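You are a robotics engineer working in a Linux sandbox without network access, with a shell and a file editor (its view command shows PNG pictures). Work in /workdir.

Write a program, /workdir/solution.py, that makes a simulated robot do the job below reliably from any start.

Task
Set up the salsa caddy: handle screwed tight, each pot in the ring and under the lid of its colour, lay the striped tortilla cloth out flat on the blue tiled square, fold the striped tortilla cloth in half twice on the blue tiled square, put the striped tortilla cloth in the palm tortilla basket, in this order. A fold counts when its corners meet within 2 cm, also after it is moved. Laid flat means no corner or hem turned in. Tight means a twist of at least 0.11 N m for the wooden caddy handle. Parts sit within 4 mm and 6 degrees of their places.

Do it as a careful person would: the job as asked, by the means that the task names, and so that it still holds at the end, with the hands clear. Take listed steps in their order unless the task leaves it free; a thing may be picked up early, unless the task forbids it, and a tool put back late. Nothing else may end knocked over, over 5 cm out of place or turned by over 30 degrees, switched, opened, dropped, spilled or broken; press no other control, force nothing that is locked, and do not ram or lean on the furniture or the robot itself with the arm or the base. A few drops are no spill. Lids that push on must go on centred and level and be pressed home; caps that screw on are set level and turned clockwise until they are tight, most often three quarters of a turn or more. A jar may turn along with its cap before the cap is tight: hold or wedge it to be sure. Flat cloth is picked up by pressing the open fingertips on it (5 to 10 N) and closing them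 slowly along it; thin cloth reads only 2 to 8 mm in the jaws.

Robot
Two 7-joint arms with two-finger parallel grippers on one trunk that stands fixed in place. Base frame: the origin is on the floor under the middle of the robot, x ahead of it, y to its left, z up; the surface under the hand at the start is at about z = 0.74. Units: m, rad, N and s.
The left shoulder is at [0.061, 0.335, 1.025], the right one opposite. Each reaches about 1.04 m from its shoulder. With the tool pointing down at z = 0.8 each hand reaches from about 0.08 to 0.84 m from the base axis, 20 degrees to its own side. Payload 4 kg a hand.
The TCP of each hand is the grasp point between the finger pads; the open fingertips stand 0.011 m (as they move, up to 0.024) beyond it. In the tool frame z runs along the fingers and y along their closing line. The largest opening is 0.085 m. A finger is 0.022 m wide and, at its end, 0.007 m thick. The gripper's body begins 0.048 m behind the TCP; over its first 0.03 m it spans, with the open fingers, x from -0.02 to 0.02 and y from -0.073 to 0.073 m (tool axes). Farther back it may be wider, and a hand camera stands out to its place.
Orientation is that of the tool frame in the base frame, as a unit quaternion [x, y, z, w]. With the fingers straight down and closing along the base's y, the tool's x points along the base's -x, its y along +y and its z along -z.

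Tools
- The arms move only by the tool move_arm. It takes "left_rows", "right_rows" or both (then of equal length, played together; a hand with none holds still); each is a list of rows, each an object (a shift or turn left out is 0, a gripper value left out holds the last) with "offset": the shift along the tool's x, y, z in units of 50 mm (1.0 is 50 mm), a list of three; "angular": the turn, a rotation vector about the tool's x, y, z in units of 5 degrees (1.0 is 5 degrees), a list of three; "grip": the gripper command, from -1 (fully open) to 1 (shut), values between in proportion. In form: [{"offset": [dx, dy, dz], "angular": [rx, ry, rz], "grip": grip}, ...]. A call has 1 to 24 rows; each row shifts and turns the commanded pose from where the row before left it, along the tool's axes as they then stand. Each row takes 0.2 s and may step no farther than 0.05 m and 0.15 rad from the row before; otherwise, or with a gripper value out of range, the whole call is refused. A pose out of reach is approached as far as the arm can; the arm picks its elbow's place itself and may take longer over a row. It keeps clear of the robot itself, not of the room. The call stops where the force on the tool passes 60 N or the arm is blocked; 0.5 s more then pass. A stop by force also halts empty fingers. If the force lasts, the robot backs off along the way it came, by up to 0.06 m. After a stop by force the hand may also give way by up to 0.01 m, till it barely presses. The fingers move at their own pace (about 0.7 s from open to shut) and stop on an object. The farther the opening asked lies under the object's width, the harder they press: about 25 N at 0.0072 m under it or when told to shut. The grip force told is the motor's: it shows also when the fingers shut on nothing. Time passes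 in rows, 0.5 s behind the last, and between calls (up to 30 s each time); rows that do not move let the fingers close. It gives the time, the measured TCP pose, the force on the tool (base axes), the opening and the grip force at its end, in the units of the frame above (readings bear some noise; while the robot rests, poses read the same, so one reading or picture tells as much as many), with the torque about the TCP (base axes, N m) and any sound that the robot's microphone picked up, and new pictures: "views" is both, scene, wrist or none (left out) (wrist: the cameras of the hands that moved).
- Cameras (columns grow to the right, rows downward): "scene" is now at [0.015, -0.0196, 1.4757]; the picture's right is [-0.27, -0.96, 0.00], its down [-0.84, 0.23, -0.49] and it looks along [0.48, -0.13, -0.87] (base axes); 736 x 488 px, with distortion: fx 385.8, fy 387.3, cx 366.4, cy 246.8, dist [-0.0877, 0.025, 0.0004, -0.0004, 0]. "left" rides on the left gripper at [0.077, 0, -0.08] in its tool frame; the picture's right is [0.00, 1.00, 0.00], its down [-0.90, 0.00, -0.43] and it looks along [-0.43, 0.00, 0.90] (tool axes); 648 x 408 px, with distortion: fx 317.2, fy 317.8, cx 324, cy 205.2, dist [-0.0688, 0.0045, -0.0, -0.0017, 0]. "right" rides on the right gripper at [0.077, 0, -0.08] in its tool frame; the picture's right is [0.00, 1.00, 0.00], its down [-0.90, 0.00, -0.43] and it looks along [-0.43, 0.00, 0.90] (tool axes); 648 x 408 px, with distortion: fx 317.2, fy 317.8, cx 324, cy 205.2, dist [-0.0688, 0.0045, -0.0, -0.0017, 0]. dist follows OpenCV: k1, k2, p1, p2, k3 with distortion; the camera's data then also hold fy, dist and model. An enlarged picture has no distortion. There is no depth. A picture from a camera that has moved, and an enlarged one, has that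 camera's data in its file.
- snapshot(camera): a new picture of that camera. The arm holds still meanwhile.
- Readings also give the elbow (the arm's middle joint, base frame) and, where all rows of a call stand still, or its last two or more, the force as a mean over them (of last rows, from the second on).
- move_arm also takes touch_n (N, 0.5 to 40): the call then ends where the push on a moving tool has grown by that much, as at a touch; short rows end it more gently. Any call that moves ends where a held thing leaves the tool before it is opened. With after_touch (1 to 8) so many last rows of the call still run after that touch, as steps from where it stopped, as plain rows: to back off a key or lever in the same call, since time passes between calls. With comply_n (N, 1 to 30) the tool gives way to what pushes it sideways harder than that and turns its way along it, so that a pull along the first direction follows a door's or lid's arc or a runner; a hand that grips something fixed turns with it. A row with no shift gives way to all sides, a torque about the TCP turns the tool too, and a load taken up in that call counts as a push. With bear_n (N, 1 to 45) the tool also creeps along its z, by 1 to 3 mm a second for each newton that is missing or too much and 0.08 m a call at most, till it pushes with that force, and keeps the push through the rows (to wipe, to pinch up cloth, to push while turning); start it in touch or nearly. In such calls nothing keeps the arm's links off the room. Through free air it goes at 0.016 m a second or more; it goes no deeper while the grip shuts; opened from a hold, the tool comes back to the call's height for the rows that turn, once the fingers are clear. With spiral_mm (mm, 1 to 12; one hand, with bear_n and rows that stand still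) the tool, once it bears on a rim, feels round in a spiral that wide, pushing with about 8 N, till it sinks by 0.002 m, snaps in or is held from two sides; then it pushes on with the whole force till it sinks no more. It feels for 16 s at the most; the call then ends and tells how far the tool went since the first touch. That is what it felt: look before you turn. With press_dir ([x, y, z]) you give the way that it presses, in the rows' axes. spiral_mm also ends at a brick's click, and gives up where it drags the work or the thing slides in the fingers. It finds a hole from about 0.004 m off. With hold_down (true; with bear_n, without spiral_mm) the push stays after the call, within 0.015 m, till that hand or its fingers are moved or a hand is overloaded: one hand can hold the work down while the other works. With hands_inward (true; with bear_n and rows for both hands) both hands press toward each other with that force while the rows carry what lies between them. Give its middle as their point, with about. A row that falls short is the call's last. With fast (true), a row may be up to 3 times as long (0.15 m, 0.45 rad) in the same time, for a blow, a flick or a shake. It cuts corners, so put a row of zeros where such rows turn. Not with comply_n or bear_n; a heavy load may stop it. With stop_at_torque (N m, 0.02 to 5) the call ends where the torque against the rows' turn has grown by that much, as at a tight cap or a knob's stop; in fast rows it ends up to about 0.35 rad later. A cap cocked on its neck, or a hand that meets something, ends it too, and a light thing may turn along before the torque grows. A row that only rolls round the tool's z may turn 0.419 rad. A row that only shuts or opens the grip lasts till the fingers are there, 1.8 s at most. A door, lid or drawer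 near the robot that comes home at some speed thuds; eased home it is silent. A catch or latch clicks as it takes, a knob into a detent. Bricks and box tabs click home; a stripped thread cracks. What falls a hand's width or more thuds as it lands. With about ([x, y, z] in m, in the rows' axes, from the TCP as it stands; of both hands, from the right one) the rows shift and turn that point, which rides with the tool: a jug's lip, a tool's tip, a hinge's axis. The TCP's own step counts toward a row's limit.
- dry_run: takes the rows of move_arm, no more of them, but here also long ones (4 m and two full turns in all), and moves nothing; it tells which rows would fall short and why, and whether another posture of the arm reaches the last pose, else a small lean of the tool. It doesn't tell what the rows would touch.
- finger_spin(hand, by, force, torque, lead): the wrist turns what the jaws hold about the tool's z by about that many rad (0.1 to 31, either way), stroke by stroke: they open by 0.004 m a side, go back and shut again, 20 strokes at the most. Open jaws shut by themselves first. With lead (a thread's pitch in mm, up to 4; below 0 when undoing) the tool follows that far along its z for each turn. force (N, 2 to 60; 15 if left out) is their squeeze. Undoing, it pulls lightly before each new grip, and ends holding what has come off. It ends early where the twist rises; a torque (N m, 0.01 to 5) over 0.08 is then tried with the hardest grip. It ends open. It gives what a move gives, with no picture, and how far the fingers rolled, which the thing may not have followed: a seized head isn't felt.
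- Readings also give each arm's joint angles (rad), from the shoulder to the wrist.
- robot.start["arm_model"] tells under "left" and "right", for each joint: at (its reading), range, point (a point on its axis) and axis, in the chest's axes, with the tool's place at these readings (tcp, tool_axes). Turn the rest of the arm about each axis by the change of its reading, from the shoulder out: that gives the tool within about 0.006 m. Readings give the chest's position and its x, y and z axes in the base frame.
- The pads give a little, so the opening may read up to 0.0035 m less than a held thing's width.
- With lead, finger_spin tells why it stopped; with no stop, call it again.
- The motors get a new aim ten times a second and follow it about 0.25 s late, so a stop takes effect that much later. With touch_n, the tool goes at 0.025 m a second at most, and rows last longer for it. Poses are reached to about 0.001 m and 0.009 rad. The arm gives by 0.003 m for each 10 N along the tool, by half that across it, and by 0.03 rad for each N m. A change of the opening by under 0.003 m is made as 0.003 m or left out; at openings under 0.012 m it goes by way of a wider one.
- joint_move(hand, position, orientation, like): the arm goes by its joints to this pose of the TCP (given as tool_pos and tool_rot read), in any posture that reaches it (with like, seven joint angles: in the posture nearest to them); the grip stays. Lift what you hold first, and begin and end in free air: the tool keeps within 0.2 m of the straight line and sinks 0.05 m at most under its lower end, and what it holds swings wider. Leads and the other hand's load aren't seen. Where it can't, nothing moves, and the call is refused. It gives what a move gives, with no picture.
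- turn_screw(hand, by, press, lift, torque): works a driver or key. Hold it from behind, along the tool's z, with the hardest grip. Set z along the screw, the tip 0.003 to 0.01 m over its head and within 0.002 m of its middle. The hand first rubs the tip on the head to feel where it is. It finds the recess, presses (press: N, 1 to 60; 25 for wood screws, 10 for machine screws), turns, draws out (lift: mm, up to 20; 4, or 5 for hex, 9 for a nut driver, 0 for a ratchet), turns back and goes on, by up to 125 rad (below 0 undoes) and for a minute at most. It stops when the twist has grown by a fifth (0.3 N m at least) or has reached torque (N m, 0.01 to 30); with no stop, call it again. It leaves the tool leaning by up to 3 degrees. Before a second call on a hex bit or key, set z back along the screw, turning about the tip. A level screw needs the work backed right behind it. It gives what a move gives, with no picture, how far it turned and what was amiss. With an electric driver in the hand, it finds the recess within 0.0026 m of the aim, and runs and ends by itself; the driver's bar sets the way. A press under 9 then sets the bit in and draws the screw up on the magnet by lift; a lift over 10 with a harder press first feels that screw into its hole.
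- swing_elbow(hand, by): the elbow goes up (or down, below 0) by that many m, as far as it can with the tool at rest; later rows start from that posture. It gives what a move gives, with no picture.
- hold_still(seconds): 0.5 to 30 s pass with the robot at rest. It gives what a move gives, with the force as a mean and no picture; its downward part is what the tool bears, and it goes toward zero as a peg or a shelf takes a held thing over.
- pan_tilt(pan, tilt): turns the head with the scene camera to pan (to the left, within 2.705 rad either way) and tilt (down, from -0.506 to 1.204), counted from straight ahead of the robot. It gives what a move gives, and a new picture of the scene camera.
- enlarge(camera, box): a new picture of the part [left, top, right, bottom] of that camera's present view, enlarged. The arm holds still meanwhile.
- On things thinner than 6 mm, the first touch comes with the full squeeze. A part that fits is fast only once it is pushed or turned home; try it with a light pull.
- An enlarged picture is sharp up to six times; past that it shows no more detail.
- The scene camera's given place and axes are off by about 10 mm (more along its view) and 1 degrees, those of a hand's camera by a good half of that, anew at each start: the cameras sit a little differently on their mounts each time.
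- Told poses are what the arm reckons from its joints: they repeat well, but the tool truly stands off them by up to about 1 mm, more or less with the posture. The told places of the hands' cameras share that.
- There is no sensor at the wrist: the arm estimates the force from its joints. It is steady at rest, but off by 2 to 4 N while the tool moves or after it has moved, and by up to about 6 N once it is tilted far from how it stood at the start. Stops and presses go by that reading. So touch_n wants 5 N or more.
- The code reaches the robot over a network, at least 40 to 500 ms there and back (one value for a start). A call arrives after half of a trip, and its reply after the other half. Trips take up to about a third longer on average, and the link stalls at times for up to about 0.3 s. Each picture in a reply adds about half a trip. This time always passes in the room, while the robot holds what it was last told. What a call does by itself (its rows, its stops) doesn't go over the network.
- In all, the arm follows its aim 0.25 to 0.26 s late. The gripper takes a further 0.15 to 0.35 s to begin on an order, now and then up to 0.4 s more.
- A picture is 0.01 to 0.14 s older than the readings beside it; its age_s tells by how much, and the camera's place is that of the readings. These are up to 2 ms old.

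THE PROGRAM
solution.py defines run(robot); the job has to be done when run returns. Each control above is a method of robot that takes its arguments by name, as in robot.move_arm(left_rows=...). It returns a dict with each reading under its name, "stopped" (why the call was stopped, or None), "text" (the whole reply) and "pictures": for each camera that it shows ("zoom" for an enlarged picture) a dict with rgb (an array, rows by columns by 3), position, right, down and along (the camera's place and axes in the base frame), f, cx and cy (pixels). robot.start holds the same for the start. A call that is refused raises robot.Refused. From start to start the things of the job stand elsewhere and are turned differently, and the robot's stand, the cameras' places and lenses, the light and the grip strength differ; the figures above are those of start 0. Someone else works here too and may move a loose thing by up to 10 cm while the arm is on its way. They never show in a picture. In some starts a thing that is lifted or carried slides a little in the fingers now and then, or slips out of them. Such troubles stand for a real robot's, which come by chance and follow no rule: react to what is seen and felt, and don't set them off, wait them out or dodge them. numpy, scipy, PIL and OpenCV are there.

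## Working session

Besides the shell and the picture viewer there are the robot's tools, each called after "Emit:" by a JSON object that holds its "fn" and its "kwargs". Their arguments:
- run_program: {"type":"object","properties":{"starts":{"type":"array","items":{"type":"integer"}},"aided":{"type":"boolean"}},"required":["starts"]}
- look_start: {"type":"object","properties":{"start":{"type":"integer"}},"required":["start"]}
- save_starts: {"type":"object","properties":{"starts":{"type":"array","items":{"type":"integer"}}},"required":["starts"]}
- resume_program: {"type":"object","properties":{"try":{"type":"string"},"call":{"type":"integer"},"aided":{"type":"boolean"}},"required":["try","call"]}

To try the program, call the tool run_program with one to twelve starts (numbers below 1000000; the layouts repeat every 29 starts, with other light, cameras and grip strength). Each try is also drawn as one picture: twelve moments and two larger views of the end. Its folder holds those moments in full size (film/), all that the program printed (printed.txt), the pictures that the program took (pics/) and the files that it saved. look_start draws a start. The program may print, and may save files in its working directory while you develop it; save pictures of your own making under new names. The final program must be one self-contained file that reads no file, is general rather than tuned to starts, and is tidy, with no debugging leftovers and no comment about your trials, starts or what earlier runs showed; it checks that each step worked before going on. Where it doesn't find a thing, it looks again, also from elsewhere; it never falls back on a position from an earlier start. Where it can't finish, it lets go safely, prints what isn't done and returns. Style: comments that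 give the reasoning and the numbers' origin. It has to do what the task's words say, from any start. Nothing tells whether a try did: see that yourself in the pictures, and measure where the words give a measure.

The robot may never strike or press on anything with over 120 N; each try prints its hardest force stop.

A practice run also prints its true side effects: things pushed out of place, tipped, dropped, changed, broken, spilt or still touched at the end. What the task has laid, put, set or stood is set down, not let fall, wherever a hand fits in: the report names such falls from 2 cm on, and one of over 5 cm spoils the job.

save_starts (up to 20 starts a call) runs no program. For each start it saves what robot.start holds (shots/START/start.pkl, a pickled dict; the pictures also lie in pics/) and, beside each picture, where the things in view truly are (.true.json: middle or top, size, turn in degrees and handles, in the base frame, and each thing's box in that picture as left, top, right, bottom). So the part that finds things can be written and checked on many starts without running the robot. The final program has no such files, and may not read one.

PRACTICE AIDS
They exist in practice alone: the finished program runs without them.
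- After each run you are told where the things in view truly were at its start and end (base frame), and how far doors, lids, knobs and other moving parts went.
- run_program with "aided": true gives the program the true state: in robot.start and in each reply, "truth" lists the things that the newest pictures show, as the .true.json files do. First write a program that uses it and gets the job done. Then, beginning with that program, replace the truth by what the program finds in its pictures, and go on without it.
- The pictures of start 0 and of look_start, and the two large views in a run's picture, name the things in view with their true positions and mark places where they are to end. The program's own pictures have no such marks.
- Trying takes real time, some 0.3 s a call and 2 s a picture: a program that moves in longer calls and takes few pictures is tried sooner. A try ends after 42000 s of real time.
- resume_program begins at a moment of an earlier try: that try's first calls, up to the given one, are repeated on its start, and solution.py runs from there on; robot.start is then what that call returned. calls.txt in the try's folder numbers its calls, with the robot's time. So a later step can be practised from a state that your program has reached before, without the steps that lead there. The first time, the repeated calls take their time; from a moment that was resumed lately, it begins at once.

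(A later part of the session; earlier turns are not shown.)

View /workdir/view/a.png

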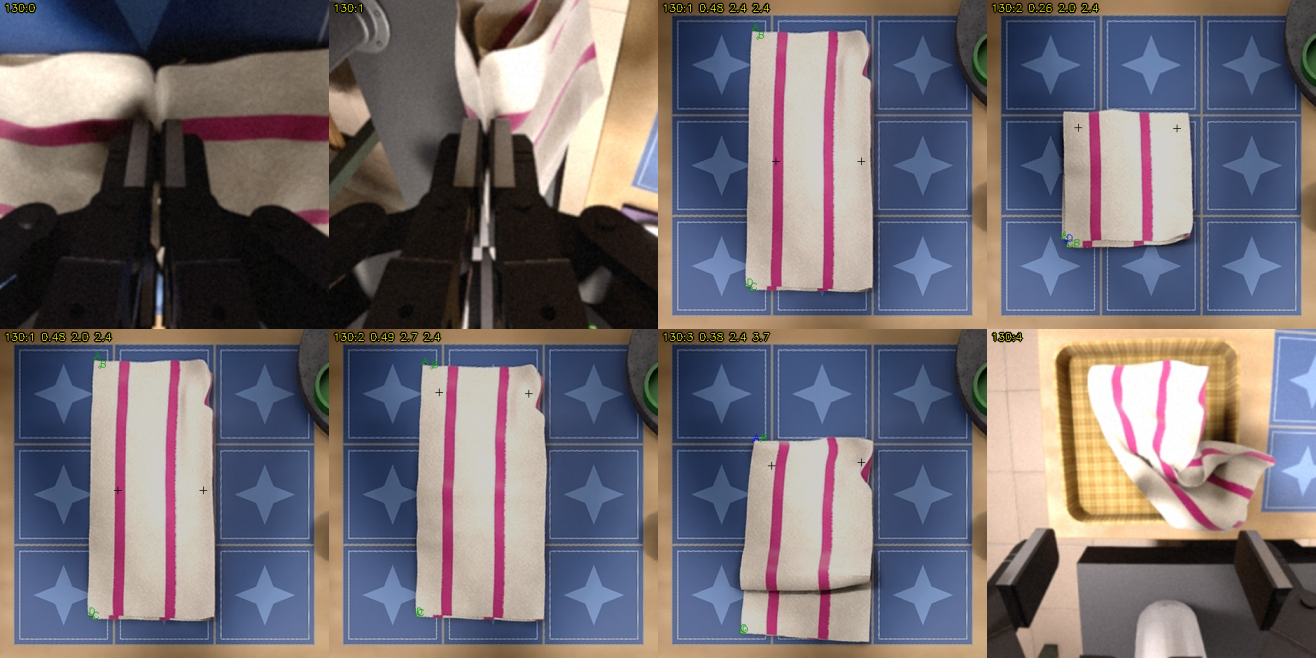

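```bash
cd /workdir/dev && wc -l src/*.py && cat src/60_cloth.py
```

```text
  150 src/00_head.py
  148 src/10_camera.py
  194 src/20_motion.py
  235 src/30_parts.py
  309 src/40_caddy.py
  216 src/50_sheet.py
  157 src/55_grip.py
  334 src/60_cloth.py
   53 src/90_main.py
 1796 total
# ---------------------------------------------------------------- the cloth's steps

# Ways of laying hanging cloth down, as (x from where its middle is to lie, height of the fingertips).
# They begin at a shallow slope, so that the lower hem is dragged into trailing, and go on at
# 45 degrees, at which the cloth neither slides nor piles up.
LAY_WHOLE = [(-0.18, 0.258), (-0.09, 0.218), (0.058, 0.055), (0.088, 0.025), (0.076, 0.004)]
LAY_HALF = [(-0.17, 0.175), (-0.16, 0.14), (-0.03, 0.1), (0.05, 0.017), (0.06, 0.008)]
# A loose layer or a curled corner that lands on the slippery tiles tucks under all the same. Drawn
# up over the table's front edge, 0.215 m from the square's middle, or the basket's rim, it must trail.
WHOLE_OVER_EDGE = [(-0.255, 0.29, 0.3), (-0.255, 0.19, 0.3), (-0.09, 0.13), (0.05, 0.04)] + LAY_WHOLE[-2:]
LAY_QUARTER = [(-0.245, 0.175, 0.4), (-0.245, 0.06, 0.4), (-0.19, 0.025, 0.4), (0.04, 0.012, 0.4)]
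LAY_IN_BASKET = [(-0.115, 0.2), (-0.115, 0.145), (-0.025, 0.095), (0.057, 0.022), (0.066, 0.013)]
SHAPES = [(CLOTH, CLOTH), (CLOTH, CLOTH / 2), (CLOTH / 2, CLOTH / 2)]       # after 0, 1 and 2 folds


class ClothJob:
    """Spreads the cloth on the square, folds it twice and puts it in the basket."""

    def __init__(self, rig, square, caddy_centre):
        self.rig, self.square = rig, square
        self.stand_back()
        self.beside = [Block(Frame(caddy_centre), 2 * radius, radius, height)       # base with pots, knobs, handle
                       for radius, height in ((BASE_RADIUS, 0.065), (0.073, 0.085), (0.015, 0.143))]
        self.beside += find_board(rig.zoom(square.world((-0.08, -0.3)), 0.22), square)
        # The cloth has 0.027 m to spare on each side of the square; use them to leave the fingers room.
        hem = square.world(np.linspace((-CLOTH / 2, -CLOTH / 2), (CLOTH / 2, -CLOTH / 2), 30))
        crowding = 0.045 - min(block.outside(hem).min() for block in self.beside)
        self.spot = Frame(square.world((0, np.clip(crowding, 0, 0.014))), square.yaw)
        note("board", [(square.local(b.frame.centre), b.straight) for b in self.beside[3:]], crowding)
        self.basket = None
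        self.lead = np.zeros(2)     # the side at which the hem that was held last has come to lie

    @property
    def blocks(self):
        """What the hands must keep off: also all that stands 0.055 m or more behind the square."""
        return self.beside + [self.basket, Block(Frame(self.square.world((0.53, 0)), self.square.yaw), 0.6, 0, 0.27)]

    # ---- looking

    def stand_back(self):
        """Take both hands out of the head's view of the square."""
        rig = self.rig
        if min(rig.pos(hand)[2] for hand in HANDS) < TABLE + 0.19:
            rig.move(Leg({hand: within_reach(hand, *rig.raised(hand, 0.2)) for hand in HANDS}))
        rig.move(Leg({hand: reaching(hand, above((0.46, 0.6 * self.square.centre[1] + 0.38 * SIDE[hand]), 0.31), np.pi)
                      for hand in HANDS}))
        for hand in HANDS:
            rig.unwind(hand)

    def views_of(self, xy):
        """Views of a place left of the square: the head's, then the left hand's from two sides."""
        yield self.rig.zoom(xy, 0.3)
        for shift in (0.0, 0.08):
            yield self.rig.look_from("left", xy + (shift, -shift), 0.45)

    def look_at_basket(self):
        near = self.square.world((-0.06, 0.32))
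        for view in self.views_of(near):
            self.basket = find_basket(view, near)
            if self.basket:
                return
        raise Trouble("the basket was not seen")

    def look(self):
        """The cloth on and about the square, or None if it is not there."""
        self.stand_back()
        view = self.rig.zoom(self.square.world((0.02, 0.02)), 0.29)
        keep_look(view)
        try:
            return Sheet(view, Chart(self.square, (-0.21, 0.25), (-0.25, 0.3), 0.0015), self.beside)
        except Trouble:
            return None

    def lies_with(self, sheet, folds):
        """Whether the cloth lies on the square in the shape that so many true folds give it. Layers
        that miss each other by the 2 cm allowed make a side 1 cm longer."""
        sides = np.tile(SHAPES[folds], 2)
        return (sheet is not None and np.all(np.abs(sheet.sides - sides) < np.where(sides < CLOTH, 0.01, 0.016))
                and sheet.blunt.max() < 0.01 + 0.002 * folds and sheet.open > 0.96 / 2 ** folds
                and np.abs(self.square.local(sheet.edge)).max() < SQUARE / 2)

    def lies_in_basket(self):
        self.stand_back()
        view = self.rig.look_from("left", self.basket.frame.centre, 0.33)
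        keep_look(view)
        try:
            sheet = Sheet(view, Chart(self.basket.frame, (-0.14, 0.14), (-0.14, 0.14), 0.0015), (), 0.01, fabric_on_weave)
        except Trouble:
            return False
        note_sheet(self, sheet)
        return np.abs(sheet.sides - CLOTH / 2).max() < 0.02 and self.basket.outside(sheet.edge).max() < 0.005

    # ---- spreading

    def trail(self, xy, yaw, opening=PINCH):
        """Hang the cloth up by one place and drag it down across the square, which draws a corner out behind."""
        rig, hand = self.rig, "left"
        rig.move(Leg({hand: tips_at(hand, xy, 0.17, yaw)}, opening=opening), Leg({hand: tips_at(hand, xy, 0.014, yaw)}, 0.12))
        if not pinch(rig, {hand: tips_at(hand, xy, 0, yaw)}):
            raise Trouble("the pinch got no cloth")
        rig.go(hand, tips_at(hand, xy + 0.1 * (self.spot.centre - xy), 0.32, yaw), 0.18)
        self.drag_down(hand)

    def drag_down(self, hand):
        start, end = self.spot.world([(-0.15, -0.07), (0.12, 0.1)])
        yaw = np.pi - 0.6 * SIDE[hand]
        self.rig.move(Leg({hand: tips_at(hand, self.spot.world((0.03, 0.08)), 0.41, yaw)}, 0.18),
                      Leg({hand: tips_at(hand, start, 0.39, yaw)}, 0.12))
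        check_hold(self.rig, [hand])
        self.rig.move(*(Leg({hand: tips_at(hand, start + share * (end - start), 0.39 - 0.38 * share, yaw)}, 0.15)
                        for share in (0.25, 0.5, 0.75, 1)))
        self.rig.move(Leg({hand: None}, opening=PINCH, rows=4), Leg({hand: tips_at(hand, end, 0.2, yaw)}, 0.15))

    def trail_by_any(self, grips, opening=PINCH):
        """Trail the cloth by the first of these (place, yaw) at which the left hand has room."""
        for xy, yaw in grips:
            for turn in sorted((yaw, yaw + np.pi), key=lambda angle: abs(wrist_turn("left", xy, angle))):
                if room("left", tips_at("left", xy, 0, turn), self.blocks) > 0.012 and abs(wrist_turn("left", xy, turn)) < 2.7:
                    return self.trail(xy, turn, opening)
        raise Trouble("there is no room for a hand at the cloth")

    def fetch(self):
        """Bring the cloth to the square from wherever it lies."""
        chart = Chart(self.square, (-0.22, 0.45), (-0.3, 0.6), 0.002)
        for view in self.views_of(self.square.world((0.12, 0.33))):
            stripes = find_stripes(view, chart, 0.03)
            if stripes is not None:
                break
        else:
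            raise Trouble("the cloth was not seen")
        # Seen from straight above, the heap's unknown height no longer shifts it.
        closer = find_stripes(self.rig.look_from("left", stripes.mean(axis=0), 0.33), chart, 0.03)
        stripes = stripes if closer is None else closer
        middle = stripes.mean(axis=0) + 0.015 * unit(self.square.centre - stripes.mean(axis=0))
        self.trail_by_any(((xy, np.pi) for xy in [middle] + sorted(stripes[::10], key=lambda xy: dist(xy, middle))), 0.05)

    def plan_spread(self, places, inward):
        """The pair that takes the cloth by two places, and the direction (+1: away from the robot)
        in which it is then laid: the held hem goes first, so that its tuck opens outward."""
        plans = []
        for left, right in (places, places[::-1]):
            start = station(left, right)
            way = -np.sign(toward(start[2]) @ inward)
            if abs(start[2]) < 1.9:
                route = stations(self.spot, start[3], [(-0.19 * way, 0.3), (0.12 * way, 0.004)])
                plans.append((Pair(self.rig, self.blocks, [start] + route), way))
        return max(plans, key=lambda plan: plan[0].margin + 0.002 * plan[1])

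    def spread(self, pair, way, over_edge):
        """Hang the cloth up by two places, draw it taut between them and lay it down on the square."""
        rig, span = self.rig, pair.place[3]
        pair.come_down()
        if not pair.pinch(pair.place):
            pair.slide(pair.place, opening=(0.004, PINCH), rows=6)
            pair.leave()
            raise Trouble("a pinch got no cloth")
        hang = np.hypot(CLOTH, CLOTH - span)        # down to the farthest corner
        pair.lift(0.16, stations(self.spot, span, [(-0.04 * way, hang + 0.02)])[0])
        if span < CLOTH - 2 * INSET - 0.015:
            taut = pair.glide([altered(pair.place, CLOTH - 2 * INSET)], 0.015, touch_n=5)
            span = dist(*(rig.pos(hand) + fingertips(0) * rig.rot(hand)[:, 2] for hand in HANDS)) - 0.01 * taut
            note("stretched", taut, span, [rig.opening(hand) for hand in HANDS])
            check_hold(rig, HANDS)
            pair.glide([altered(pair.place, span)])
        path = [(way * x, z) for x, z in [(-0.19, hang - 0.008)] + LAY_WHOLE]
        pair.glide(stations(self.spot, span, WHOLE_OVER_EDGE if over_edge else path))
        check_hold(rig, HANDS)
        # The last step back has brushed the hem outward. Opening on the table, and moving on and
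        # apart meanwhile, draws the pinched ridge out flat.
        pair.slide(stations(self.spot, span + 0.008, [(0.12 * way, 0.004)])[0], 8, opening=(0.004, PINCH), rows=8)
        pair.leave()

    def plan_stretch(self, sheet, side):
        """The pair that presses on the outermost 8 mm at both ends of a hem, and the station at
        which it has that hem taut, and drawn out toward its place on the square."""
        first, second = sheet.corners[side], sheet.corners[(side + 1) % 4]
        hem = Frame(first, heading(second - first))
        local = hem.local(sheet.edge)
        reach = local[np.abs(local[:, 1]) < 0.016, 0]
        low, high = reach.min(), reach.max()
        places = hem.world([(low - 0.003, 0.012), (high + 0.003, 0.012)])
        shares = 0.003 + np.maximum([low, dist(first, second) - high], 0)       # the blunter end goes farther
        apart = np.clip(CLOTH + 0.006 - (high - low), 0.012, 0.045) * shares / shares.sum() * [-1, 1]
        short = CLOTH / 2 - 0.012 - (places - self.spot.centre) @ toward(self.spot.yaw + (side + 1) * np.pi / 2)
        goals = places + np.outer(apart, hem.axes[0]) - np.outer(np.maximum(short, 0.002), hem.axes[1])
        routes = [[station(*places[::order]), station(*goals[::order])] for order in (1, -1)]
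        return max(((Pair(self.rig, self.blocks, route), route[1]) for route in routes if abs(route[0][2]) < 1.9),
                   key=lambda plan: plan[0].margin)

    def stretch(self, sheet, done):
        """Stretch the shortest hem that is not yet `done`. That pulls out pleats, and the kinks that
        pinches leave near corners, which no hanging undoes. Returns whether there was one to stretch."""
        lack = CLOTH - np.linalg.norm(sheet.ends - np.roll(sheet.ends, -1, axis=0), axis=1)
        beyond = [np.max((self.spot.centre - sheet.ends) @ toward(self.spot.yaw + (side + 1) * np.pi / 2)) - CLOTH / 2
                  for side in range(4)]
        need = np.maximum(lack, np.subtract(beyond, 0.006))
        for side in np.argsort(-need):
            if need[side] > 0.014 and side not in done:        # a smooth hem measures up to 0.012 short
                done.add(side)
                pair, end = self.plan_stretch(sheet, side)
                note("act", "S%d:%d%s" % (side, need[side] * 1000, "" if pair.margin > 0.002 else "x"))
                if pair.margin > 0.002:
                    pair.come_down(0.005)
                    pair.slide(end, 9)
                    pair.leave()
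                    return True
        return False

    def open_further(self, sheet, idle):
        """Spread the cloth by its best handhold, or trail it if it has none. The hem that was held
        last may lie turned in, which can't be told by its looks; its marks are lowered. The more
        rounds have been `idle`, the more chance has a say, so that a vain choice is not made for ever."""
        luck = np.random.default_rng(len(sheet.edge))
        chance = 0.03 + idle * (0.06 if sheet.open < 0.75 else 0.03)
        inset = INSET - min(0.008, 0.004 * idle) * (sheet.open < 0.6)       # farther out, a pinch takes fewer layers
        nearly = sheet.open > 0.8       # then it is to go over the edge, which it can't by its near hem
        holds = [(mark + 0.2 * min(self.lead @ inward, 0) - 0.25 * nearly * max(self.spot.axes[0] @ inward, 0)
                  + chance * luck.normal(), places, inward) for mark, places, inward in sheet.handholds(inset)]
        least, self.lead = 3 * chance * luck.random(), np.zeros(2)
        for mark, places, inward in sorted(holds, key=lambda hold: -hold[0])[:8]:
            if mark > least and dist(*places) > 0.075:
                pair, way = self.plan_spread(places, inward)
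                note("hold", mark, self.square.local(places).tolist(), way, pair.margin)
                if pair.margin > 0.004:
                    self.lead = way * self.spot.axes[0]
                    return self.spread(pair, way, nearly and way > 0)
        tips = sorted(sheet.tips, key=lambda tip: -tip.true - 4 * dist(tip.point, sheet.centre) + 2 * chance * luck.normal())
        note("trail")
        return self.trail_by_any([(tip.point + 0.055 * tip.inward, heading(tip.inward) + np.pi / 2) for tip in tips]
                                 + [(sheet.centre, np.pi)])

    def flatten(self):
        best, idle, done = 0, 0, set()
        for _ in range(ROUNDS):
            sheet = self.look()
            self.look_at_basket()
            note_sheet(self, sheet)
            try:
                if sheet is None or np.abs(self.square.local(sheet.centre)).max() > SQUARE / 2:
                    self.fetch()
                elif sheet.open > 0.78 and sheet.blunt.max() < 0.025 and self.stretch(sheet, done):
                    continue
                elif self.lies_with(sheet, 0):
                    return sheet
                else:
                    best, idle = (sheet.open, 0) if sheet.open > best + 0.03 or idle > 4 else (best, idle + 1)
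                    done.clear()
                    self.open_further(sheet, idle)
            except Trouble as trouble:
                print(f"flatten: {trouble}")
                self.recover()
        raise Trouble("the cloth did not come to lie flat")

    def recover(self):
        """After a slip or a stop: lay down what a hand still holds, and free both hands."""
        rig = self.rig
        holding = [hand for hand in HANDS if HELD < rig.opening(hand) < 0.011 and rig.pos(hand)[2] > TABLE + 0.07][:1]
        free = [hand for hand in HANDS if hand not in holding]
        rig.move(Leg(dict.fromkeys(free), opening=PINCH, rows=4))
        rig.move(Leg({hand: within_reach(hand, *rig.raised(hand, 0.3 if holding else 0.2)) for hand in HANDS}))
        apart = np.append(rig.pos("left")[:2] - rig.pos("right")[:2], 0)
        shift = unit(apart) * max(0.0, 0.28 - np.linalg.norm(apart)) / len(free)
        rig.move(Leg({hand: within_reach(hand, *rig.shifted(hand, SIDE[hand] * shift)) for hand in free}))
        for hand in free:
            rig.home(hand)
        for hand in holding:
            self.drag_down(hand)

    # ---- folding

    def carry_doubled(self, start, frame, path, force=8, opening=PINCH, shift=(0, 0), least=HELD):
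        """Pinch the cloth at a station, let it hang from there, and lay it down about the frame's
        middle. If the left jaws read under `least`, the ridge is smoothed out again instead."""
        route = stations(frame, start[3] - 0.001, path)
        pair = Pair(self.rig, self.blocks, [start, route[0], altered(route[-1], height=0.05)])
        pair.come_down(opening)
        caught = pair.pinch(start + [*shift, 0, 0, 0, 0], force) and self.rig.opening("left") > least
        peek(self.rig)
        if caught:
            pair.lift(route[0][4], route[0])
            peek(self.rig)
            pair.glide(route[1:], 0.1)
            check_hold(self.rig, HANDS)
            pair.let_go(0.022)
        else:
            pair.slide(start, opening=(0.004, opening), rows=6)
            pair.leave()

    def fold_first(self, sheet):
        """A pinch holds the cloth doubled, so a hem that is carried over comes down turned in.
        Instead the cloth is pinched on the line of the fold: its halves then hang side by side,
        and are laid down together."""
        far, near = sheet.corners[[0, 3]].mean(axis=0), sheet.corners[[1, 2]].mean(axis=0)
        start = station(far + 0.026 * unit(near - far), near + 0.026 * unit(far - near))
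        self.carry_doubled(start, Frame(self.spot.centre, self.spot.yaw - np.pi / 2), LAY_HALF)

    def fold_second(self, sheet):
        """The left side is the open one. The lower layer gets into the pinch there only if that is
        far in, and pressed hard."""
        left, right = sheet.corners[[0, 1]].mean(axis=0), sheet.corners[[2, 3]].mean(axis=0)
        start = station(left + 0.036 * unit(right - left), right + 0.016 * unit(left - right))
        self.carry_doubled(start, self.spot, LAY_QUARTER, 16, least=DOUBLE)

    def put_away(self, sheet):
        """Take the packet by its last fold. The inner fingers stay in place while the outer ones
        push the fold up against them, so that the layers don't slide on each other. They take
        0.032 m of it, since the inner layer's fold may lie 0.015 m short of the outer one's."""
        self.look_at_basket()
        left, _, _, right = sheet.corners
        across = unit(left - right)
        start = station(left - 0.028 * across, right + 0.018 * across)
        start[:2] -= 0.008 * toward(start[2])
        self.carry_doubled(start, self.basket.frame, LAY_IN_BASKET, 8, 0.048, -0.022 * toward(start[2]), DOUBLE)

    def do(self):
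        """The three steps. A missed pinch leaves the cloth as it was, and is tried again."""
        try:
            sheet = self.flatten()
            for folds, step in enumerate((self.fold_first, self.fold_second, self.put_away)):
                if not self.lies_with(sheet, folds):
                    raise Trouble(f"the corners do not meet after fold {folds}")
                for _ in range(3):
                    step(sheet)
                    sheet = self.look()
                    note_sheet(self, sheet)
                    if not self.lies_with(sheet, folds):
                        break
            if not self.lies_in_basket():
                raise Trouble("the cloth is not seen folded in the basket")
        except Trouble:
            self.recover()
            raise
```

```bash
cd /workdir/dev && cat src/00_head.py src/55_grip.py src/90_main.py; cat build.py; cat full.py pe.py
```

```text
"""Set up the salsa caddy, then spread, fold and put away the tortilla cloth."""
import contextlib
import functools
import itertools

import cv2
import numpy as np
from scipy import ndimage
from scipy.optimize import least_squares
from scipy.spatial.transform import Rotation

cv2.setNumThreads(1)

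TABLE = 0.74                # height of the work top, from the task
UP = np.array([0.0, 0.0, 1.0])
HANDS = ("left", "right")
SIDE = {"left": 1, "right": -1}


class Trouble(Exception):
    """A step did not work; the message says what was seen or felt."""


class Slipped(Trouble):
    """What a hand held has left it."""


class FellShort(Trouble):
    """An arm did not get all the way to a pose."""


# ---------------------------------------------------------------- geometry

def unit(v):
    v = np.asarray(v, float)
    return v / np.maximum(np.linalg.norm(v, axis=-1, keepdims=True), 1e-12)


def dist(a, b):
    """Distance in the plane of the table."""
    return float(np.hypot(a[0] - b[0], a[1] - b[1]))


def heading(v):
    return float(np.arctan2(v[1], v[0]))


def toward(angle):
    return np.array([np.cos(angle), np.sin(angle)])


def wrap(angle, period=2 * np.pi):
    return (angle + period / 2) % period - period / 2


def above(xy, height):
    """The point that stands `height` over the table at xy."""
    xy = np.asarray(xy, float)[..., :2]
    return np.concatenate([xy, np.full(xy.shape[:-1] + (1,), TABLE + height)], axis=-1)


def turned(rotvec):
    return Rotation.from_rotvec(rotvec).as_matrix()


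def rotvec_of(matrix):
    return Rotation.from_matrix(matrix).as_rotvec()


def swing(a, b):
    """Rotation vector of the shortest turn that takes direction a to b."""
    axis = np.cross(a, b)
    return unit(axis) * np.arctan2(np.linalg.norm(axis), np.dot(a, b))


class Frame:
    """A place and a turn on the table."""

    def __init__(self, centre, yaw=0.0):
        self.centre, self.yaw = np.array(centre[:2], float), float(yaw)
        self.axes = np.array([toward(yaw), toward(yaw + np.pi / 2)])

    def world(self, local):
        return self.centre + np.asarray(local, float) @ self.axes

    def local(self, point):
        return (np.asarray(point, float)[..., :2] - self.centre) @ self.axes.T


class Chart:
    """A map of a part of the table: rows run along the frame's x, columns along its y."""

    def __init__(self, frame, x_range, y_range, cell):
        self.frame, self.cell = frame, cell
        self.origin = np.array([x_range[0], y_range[0]])
        grid = np.meshgrid(np.arange(*x_range, cell), np.arange(*y_range, cell), indexing="ij")
        self.xy = frame.world(np.stack(grid, axis=-1)).astype(np.float32)

    def point(self, row_col):
        return self.frame.world(self.origin + np.asarray(row_col, float) * self.cell)

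    def index(self, point):
        return (self.frame.local(point) - self.origin) / self.cell

    def read(self, layer, points):
        """Values of a layer of this chart at points of the table; 0 outside it."""
        where = np.moveaxis(self.index(points), -1, 0)
        return ndimage.map_coordinates(layer.astype(np.float32, copy=False), where, order=1)


def disc(radius):
    return cv2.getStructuringElement(cv2.MORPH_ELLIPSE, (2 * radius + 1, 2 * radius + 1))


def opened(mask, radius):
    return cv2.morphologyEx(mask.astype(np.uint8), cv2.MORPH_OPEN, disc(radius)) > 0


def closed(mask, radius):
    return cv2.morphologyEx(mask.astype(np.uint8), cv2.MORPH_CLOSE, disc(radius)) > 0


def grown(mask, radius):
    return cv2.dilate(mask.astype(np.uint8), disc(radius)) > 0


def main_blob(mask, weight=None):
    """The connected part of a mask that holds the most weight (the most cells, if none)."""
    labels, count = ndimage.label(mask)
    if count == 0:
        return mask
    sums = ndimage.sum(mask if weight is None else weight, labels, np.arange(1, count + 1))
    return labels == 1 + np.argmax(sums)


def outline(mask):
    """(row, column) points round the largest blob of a mask."""
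    contours, _ = cv2.findContours(mask.astype(np.uint8), cv2.RETR_EXTERNAL, cv2.CHAIN_APPROX_NONE)
    return max(contours, key=cv2.contourArea)[:, 0, ::-1]


def bounding_box(points, near_yaw=0.0):
    """Smallest rectangle round points: its frame (within 45 degrees of near_yaw) and its sides."""
    _, _, angle = cv2.minAreaRect(np.asarray(points * 1000, np.float32))
    frame = Frame((0, 0), near_yaw + wrap(np.radians(angle) - near_yaw, np.pi / 2))
    local = frame.local(points)
    low, high = local.min(axis=0), local.max(axis=0)
    return Frame(frame.world((low + high) / 2), frame.yaw), high - low


# ---------------------------------------------------------------- holding the cloth

PINCH = 0.04                # opening from which flat cloth buckles up surely, in a ridge 2 cm high
HELD = 0.0009               # shut jaws read 0, or 0.0015 and more with cloth in them
DOUBLE = 0.0022             # a ridge of one layer reads 0.0015 to 0.0021, one of two layers more
# A hand as balls (x, y, z, radius) in its tool frame, measured in pictures: fingers and their
# links, the camera and its bracket, the box opposite to that, the body and the wrist.
HAND_SHAPE = np.array([(0, 0.02, 0.008, 0.014), (0, -0.02, 0.008, 0.014), (0, 0.035, -0.025, 0.018),
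                       (0, -0.035, -0.025, 0.018), (0, 0.045, -0.06, 0.025), (0, -0.045, -0.06, 0.025),
                       (0.08, 0, -0.088, 0.024), (0.06, 0, -0.125, 0.025), (-0.042, 0, -0.085, 0.026),
                       (0, 0, -0.1, 0.045), (0, 0, -0.16, 0.05), (0, 0, -0.23, 0.06), (0, 0, -0.31, 0.07)])


def hand_balls(pose):
    return np.column_stack([pose[0] + HAND_SHAPE[:, :3] @ pose[1].T, HAND_SHAPE[:, 3]])


def tips_at(hand, xy, height, yaw, lean=(0, 0, 0)):
    """The pose that has the fingertips at this place; on the table, level with each other if it can be."""
    arguments = hand, above(xy, height), pointing_down(yaw, lean), (0, 0, fingertips(PINCH / 2))
    pose = within_reach(*arguments, level_jaws=height < 0.03 and abs(arguments[2][2, 1]) < 0.01)
    return pose if pose[1][2, 2] < -np.cos(0.62) else within_reach(*arguments)


def room(hand, pose, blocks):
    """The hand's gap to the blocks. A lean that lifts a fingertip off the table counts as no room."""
    gap = min(block.clearance(hand_balls(pose)) for block in blocks)
    return min(gap, 0.2 - abs(pose[1][2, 1])) if (pose[0] + fingertips(0) * pose[1][:, 2])[2] < TABLE + 0.0075 else gap


def press(rig, hands, force=7):
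    """Bear on the table with the fingertips; the push takes a second or two to build up."""
    for _ in range(5):
        rig.move(Leg(dict.fromkeys(hands), rows=4), bear_n=force)
        if min(rig.force(hand)[2] for hand in hands) > force - 2:
            return


def level_with(rig, poses):
    """The poses, at the height at which the hands now bear on the table."""
    return {hand: (np.append(pos[:2], rig.pos(hand)[2]), rot) for hand, (pos, rot) in poses.items()}


def pinch(rig, goals, force=7):
    """Press on the cloth and close slowly along it, while the hands slide to their goals.
    Returns whether every hand has got some of it."""
    hands = list(goals)
    press(rig, hands, force)
    goals = level_with(rig, goals)
    for _ in range(3):
        width = max(rig.opening(hand) for hand in hands)
        try:
            rig.move(Leg(goals, opening=(width, 0), rows=width / 0.0041 + 0.1), Leg(dict.fromkeys(hands), rows=2),
                     bear_n=force)
            break
        except Slipped:     # a heap that gives way between the fingers is reported so too
            pass
    note("pinch", [rig.opening(hand) for hand in hands], [rig.state[hand + "_finger_force"] for hand in hands])
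    return min(rig.opening(hand) for hand in hands) > HELD


def check_hold(rig, hands):
    if min(rig.opening(hand) for hand in hands) < HELD:
        raise Slipped("the cloth slipped out of the fingers")


def station(left, right, height=0.004):
    """Where two hands stand together: x and y of their middle, the direction that has the left hand
    on its left, their distance, the height of their fingertips, and how far they lean ahead."""
    return np.array([*(left + right) / 2, wrap(heading(left - right) - np.pi / 2), dist(left, right), height, 0])


def altered(place, span=None, height=None):
    return np.array([*place[:3], place[3] if span is None else span, place[4] if height is None else height, place[5]])


def stations(frame, span, path):
    """The stations of a path that is given as (x in the frame, height) or (x, height, lean)."""
    return [np.array([*frame.world((x, 0)), frame.yaw, span, height, sum(lean)]) for x, height, *lean in path]


class Pair:
    """Both hands moving as one, their jaws closing across the line between them. Each has its
    camera on the outside or (flipped) on the inside, as suits the stations on its `route` best."""

    def __init__(self, rig, blocks, route):
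        self.rig, self.blocks, self.place = rig, blocks, route[0]
        options = []
        for self.flips in itertools.product((0, np.pi), repeat=2):
            gaps, poses = zip(*map(self.stand, route))
            turns = np.unwrap([[wrist_turn(hand, pos, yaw_and_lean(rot)[0]) for hand, (pos, rot) in both.items()]
                               for both in poses], axis=0)
            options.append((min(*gaps, 0.05 * (3.15 - np.abs(turns).max())) - 1e-4 * sum(self.flips), self.flips))
        self.margin, self.flips = max(options)

    def stand(self, place):
        """The least gap and the hands' poses at a station. The hands lean about their closing
        lines, no more than keeps them 0.015 m off each other and off what stands about."""
        frame, leans = Frame(place[:2], place[2]), np.arange(-0.45, 0.46, 0.05)
        yaws = place[2] + np.add(self.flips, (-np.pi / 2, np.pi / 2))
        poses = [[tips_at(hand, frame.world((0, SIDE[hand] * place[3] / 2)), place[4], yaw,
                          lean * pointing_down(yaw)[:, 1] + place[5] * np.append(frame.axes[1], 0))
                  for lean in leans] for hand, yaw in zip(HANDS, yaws)]
        left, right = (np.array([hand_balls(pose) for pose in side]) for side in poses)
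        left, right = left[:, None, :, None], right[None, :, None, :]
        between = (np.linalg.norm(left[..., :3] - right[..., :3], axis=-1) - left[..., 3] - right[..., 3]).min(axis=(2, 3))
        free = np.minimum.outer(*([room(hand, pose, self.blocks) for pose in side] for hand, side in zip(HANDS, poses)))
        gaps, slant = np.minimum(np.minimum(between, free), 0.015), np.add.outer(leans ** 2, leans ** 2)
        best = np.unravel_index(np.argmax(gaps - 0.04 * slant), gaps.shape)
        return gaps[best] - 0.01 * slant[best], {hand: side[number] for hand, side, number in zip(HANDS, poses, best)}

    def glide(self, route, speed=0.13, opening=None, **options):
        legs = []
        for place in route:
            steps = np.linspace(self.place, place, 2 + int(abs(place[2] - self.place[2]) / 0.24))[1:]
            legs += [Leg(self.stand(step)[1], speed if self.place[4] > 0.055 else speed / 2, opening) for step in steps]
            self.place = place
        return self.rig.move(*legs, **options)

    def come_down(self, opening=PINCH):
        """The hands turn while they are well apart, and above the caddy's handle (0.142 m)."""
        note("pair", self.place, self.flips, self.margin)
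        if self.margin < 0:
            raise Trouble("there is no room for the hands at the cloth")
        self.glide([altered(self.place, max(self.place[3], 0.26), 0.19), altered(self.place, height=0.16),
                    altered(self.place, height=0.026), self.place], 0.2, opening)

    def lift(self, height, then):
        self.glide([altered(self.place, height=height), then])
        self.rig.move(Leg(dict.fromkeys(HANDS), rows=3))        # lets the cloth stop swinging
        note("lifted", [self.rig.opening(hand) for hand in HANDS])
        check_hold(self.rig, HANDS)

    def pinch(self, place, force=7):
        self.place = place
        return pinch(self.rig, self.stand(place)[1], force)

    def slide(self, place, force=6, hands=HANDS, **jaws):
        """Move with the fingertips pressed on: they grip the cloth better than the table does."""
        press(self.rig, hands, force)
        self.place, poses = place, self.stand(place)[1]
        self.rig.move(Leg(level_with(self.rig, {hand: poses[hand] for hand in hands}), 0.04, **jaws), bear_n=force)

    def let_go(self, opening):
        self.rig.move(Leg(dict.fromkeys(HANDS), opening=opening, rows=4))
        self.leave()

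    def leave(self):
        """The jaws open on the way up, so that no crease stays wedged between them."""
        for place, opening in ((altered(self.place, height=0.025), None), (altered(self.place, height=0.16), PINCH),
                               (altered(self.place, max(self.place[3], 0.26), 0.2), None)):
            try:
                self.glide([place], 0.2, opening)
            except Slipped:     # open fingers that come off the cloth can be reported so too
                self.glide([place], 0.2, opening)


# ---------------------------------------------------------------- the job

def find_workplace(rig):
    """Find the tiled square with the head, then use its stars to calibrate all three cameras."""
    for hand in HANDS:
        rig.home(hand)
    for aim in ((0.5, 0.0), (0.5, 0.25), (0.5, -0.25), (0.8, 0.0)):
        square = find_square(rig.turn_head(np.array(aim)))
        if square:
            break
    else:
        raise Trouble("the blue tiled square was not seen")
    rig.turn_head(square.world((0, 0.05)))
    views = [rig.zoom(square.centre, 0.25)]
    for hand in HANDS:
        views += [rig.look_from(hand, square.world((x, y * SIDE[hand])), height, np.pi + turn * SIDE[hand])
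                  for x, y, height, turn in ((0, 0.03, 0.4, 1.57), (0, 0.15, 0.36, 0), (0.04, 0, 0.3, 0),
                                             (0, -0.15, 0.36, 0), (0, 0, 0.4, -1.57))]
        rig.home(hand)
    square, rig.mounts = calibrate(views, square)
    return square


def persist(step, *arguments, tries=4):
    """Run a step, which looks anew each time, until it works."""
    for left in range(tries - 1, -1, -1):
        try:
            return step(*arguments)
        except Trouble as trouble:
            print(f"{step.__name__}: {trouble}")
            if not left:
                raise


def run(robot):
    rig = Rig(robot)
    undone = ["handle", *(f"{colour} {kind}" for kind in ("pot", "lid") for colour in COLOURS), "cloth"]
    try:
        square = persist(find_workplace, rig)
        caddy = Caddy(rig, square)
        persist(caddy.mount_handle)
        undone.remove("handle")
        for colour, kind in itertools.product(persist(caddy.order), ("pot", "lid")):
            persist(caddy.place, kind, colour)
            undone.remove(f"{colour} {kind}")
        rig.home(caddy.hand)
        persist(ClothJob(rig, square, caddy.layout.stud).do)
        undone.remove("cloth")
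    except Trouble:
        print("Not done:", ", ".join(undone))
    for hand in HANDS:
        rig.go(hand, opening=OPEN)
        rig.home(hand)
import glob,sys
def source(extra=()):
    return ''.join(open(f).read() for f in sorted(glob.glob('/workdir/dev/src/*.py'))).rstrip('\n')+'\n'+''.join('\n'+open(f).read() for f in extra)
if __name__=='__main__':
    open('/workdir/dev/sol.py','w').write(source())
    open('/workdir/solution.py','w').write(source(sys.argv[1:]))
    compile(open('/workdir/solution.py').read(),'solution.py','exec')
_run=run; _fw=find_workplace
def find_workplace(rig):
    sq=_fw(rig); keep('cal',(sq.centre,sq.yaw,rig.mounts,TRUTH)); return sq
_cj=ClothJob.__init__
def _dcj(self,*a):
    log('NOTE act CADDY@%d'%self_clock(a[0]))
    for n in ['stone caddy base',*NAME.values()]:
        if n in TRUTH: log('CEND',n,TRUTH[n]['centre'],TRUTH[n]['tilt'],TRUTH[n]['foot_top_z'])
    _cj(self,*a)
def self_clock(rig): return rig.state['clock']
ClothJob.__init__=_dcj
class Enough(Exception): pass
_lk=ClothJob.look; LIMIT=22
def _dlk(self):
    if _k[0]>=LIMIT: raise Enough()
    return _lk(self)
ClothJob.look=_dlk; ROUNDS=30
def run(robot):
    try: _run(robot); log('NOTE DONE')
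    except Exception: log(_tb.format_exc())
    if TRUTH: o=own(); log('NOTE act END %.0f'%(1e3*np.linalg.norm(o[:,None]-o,axis=2).max()))
PEEK=True; REAL=4300
```

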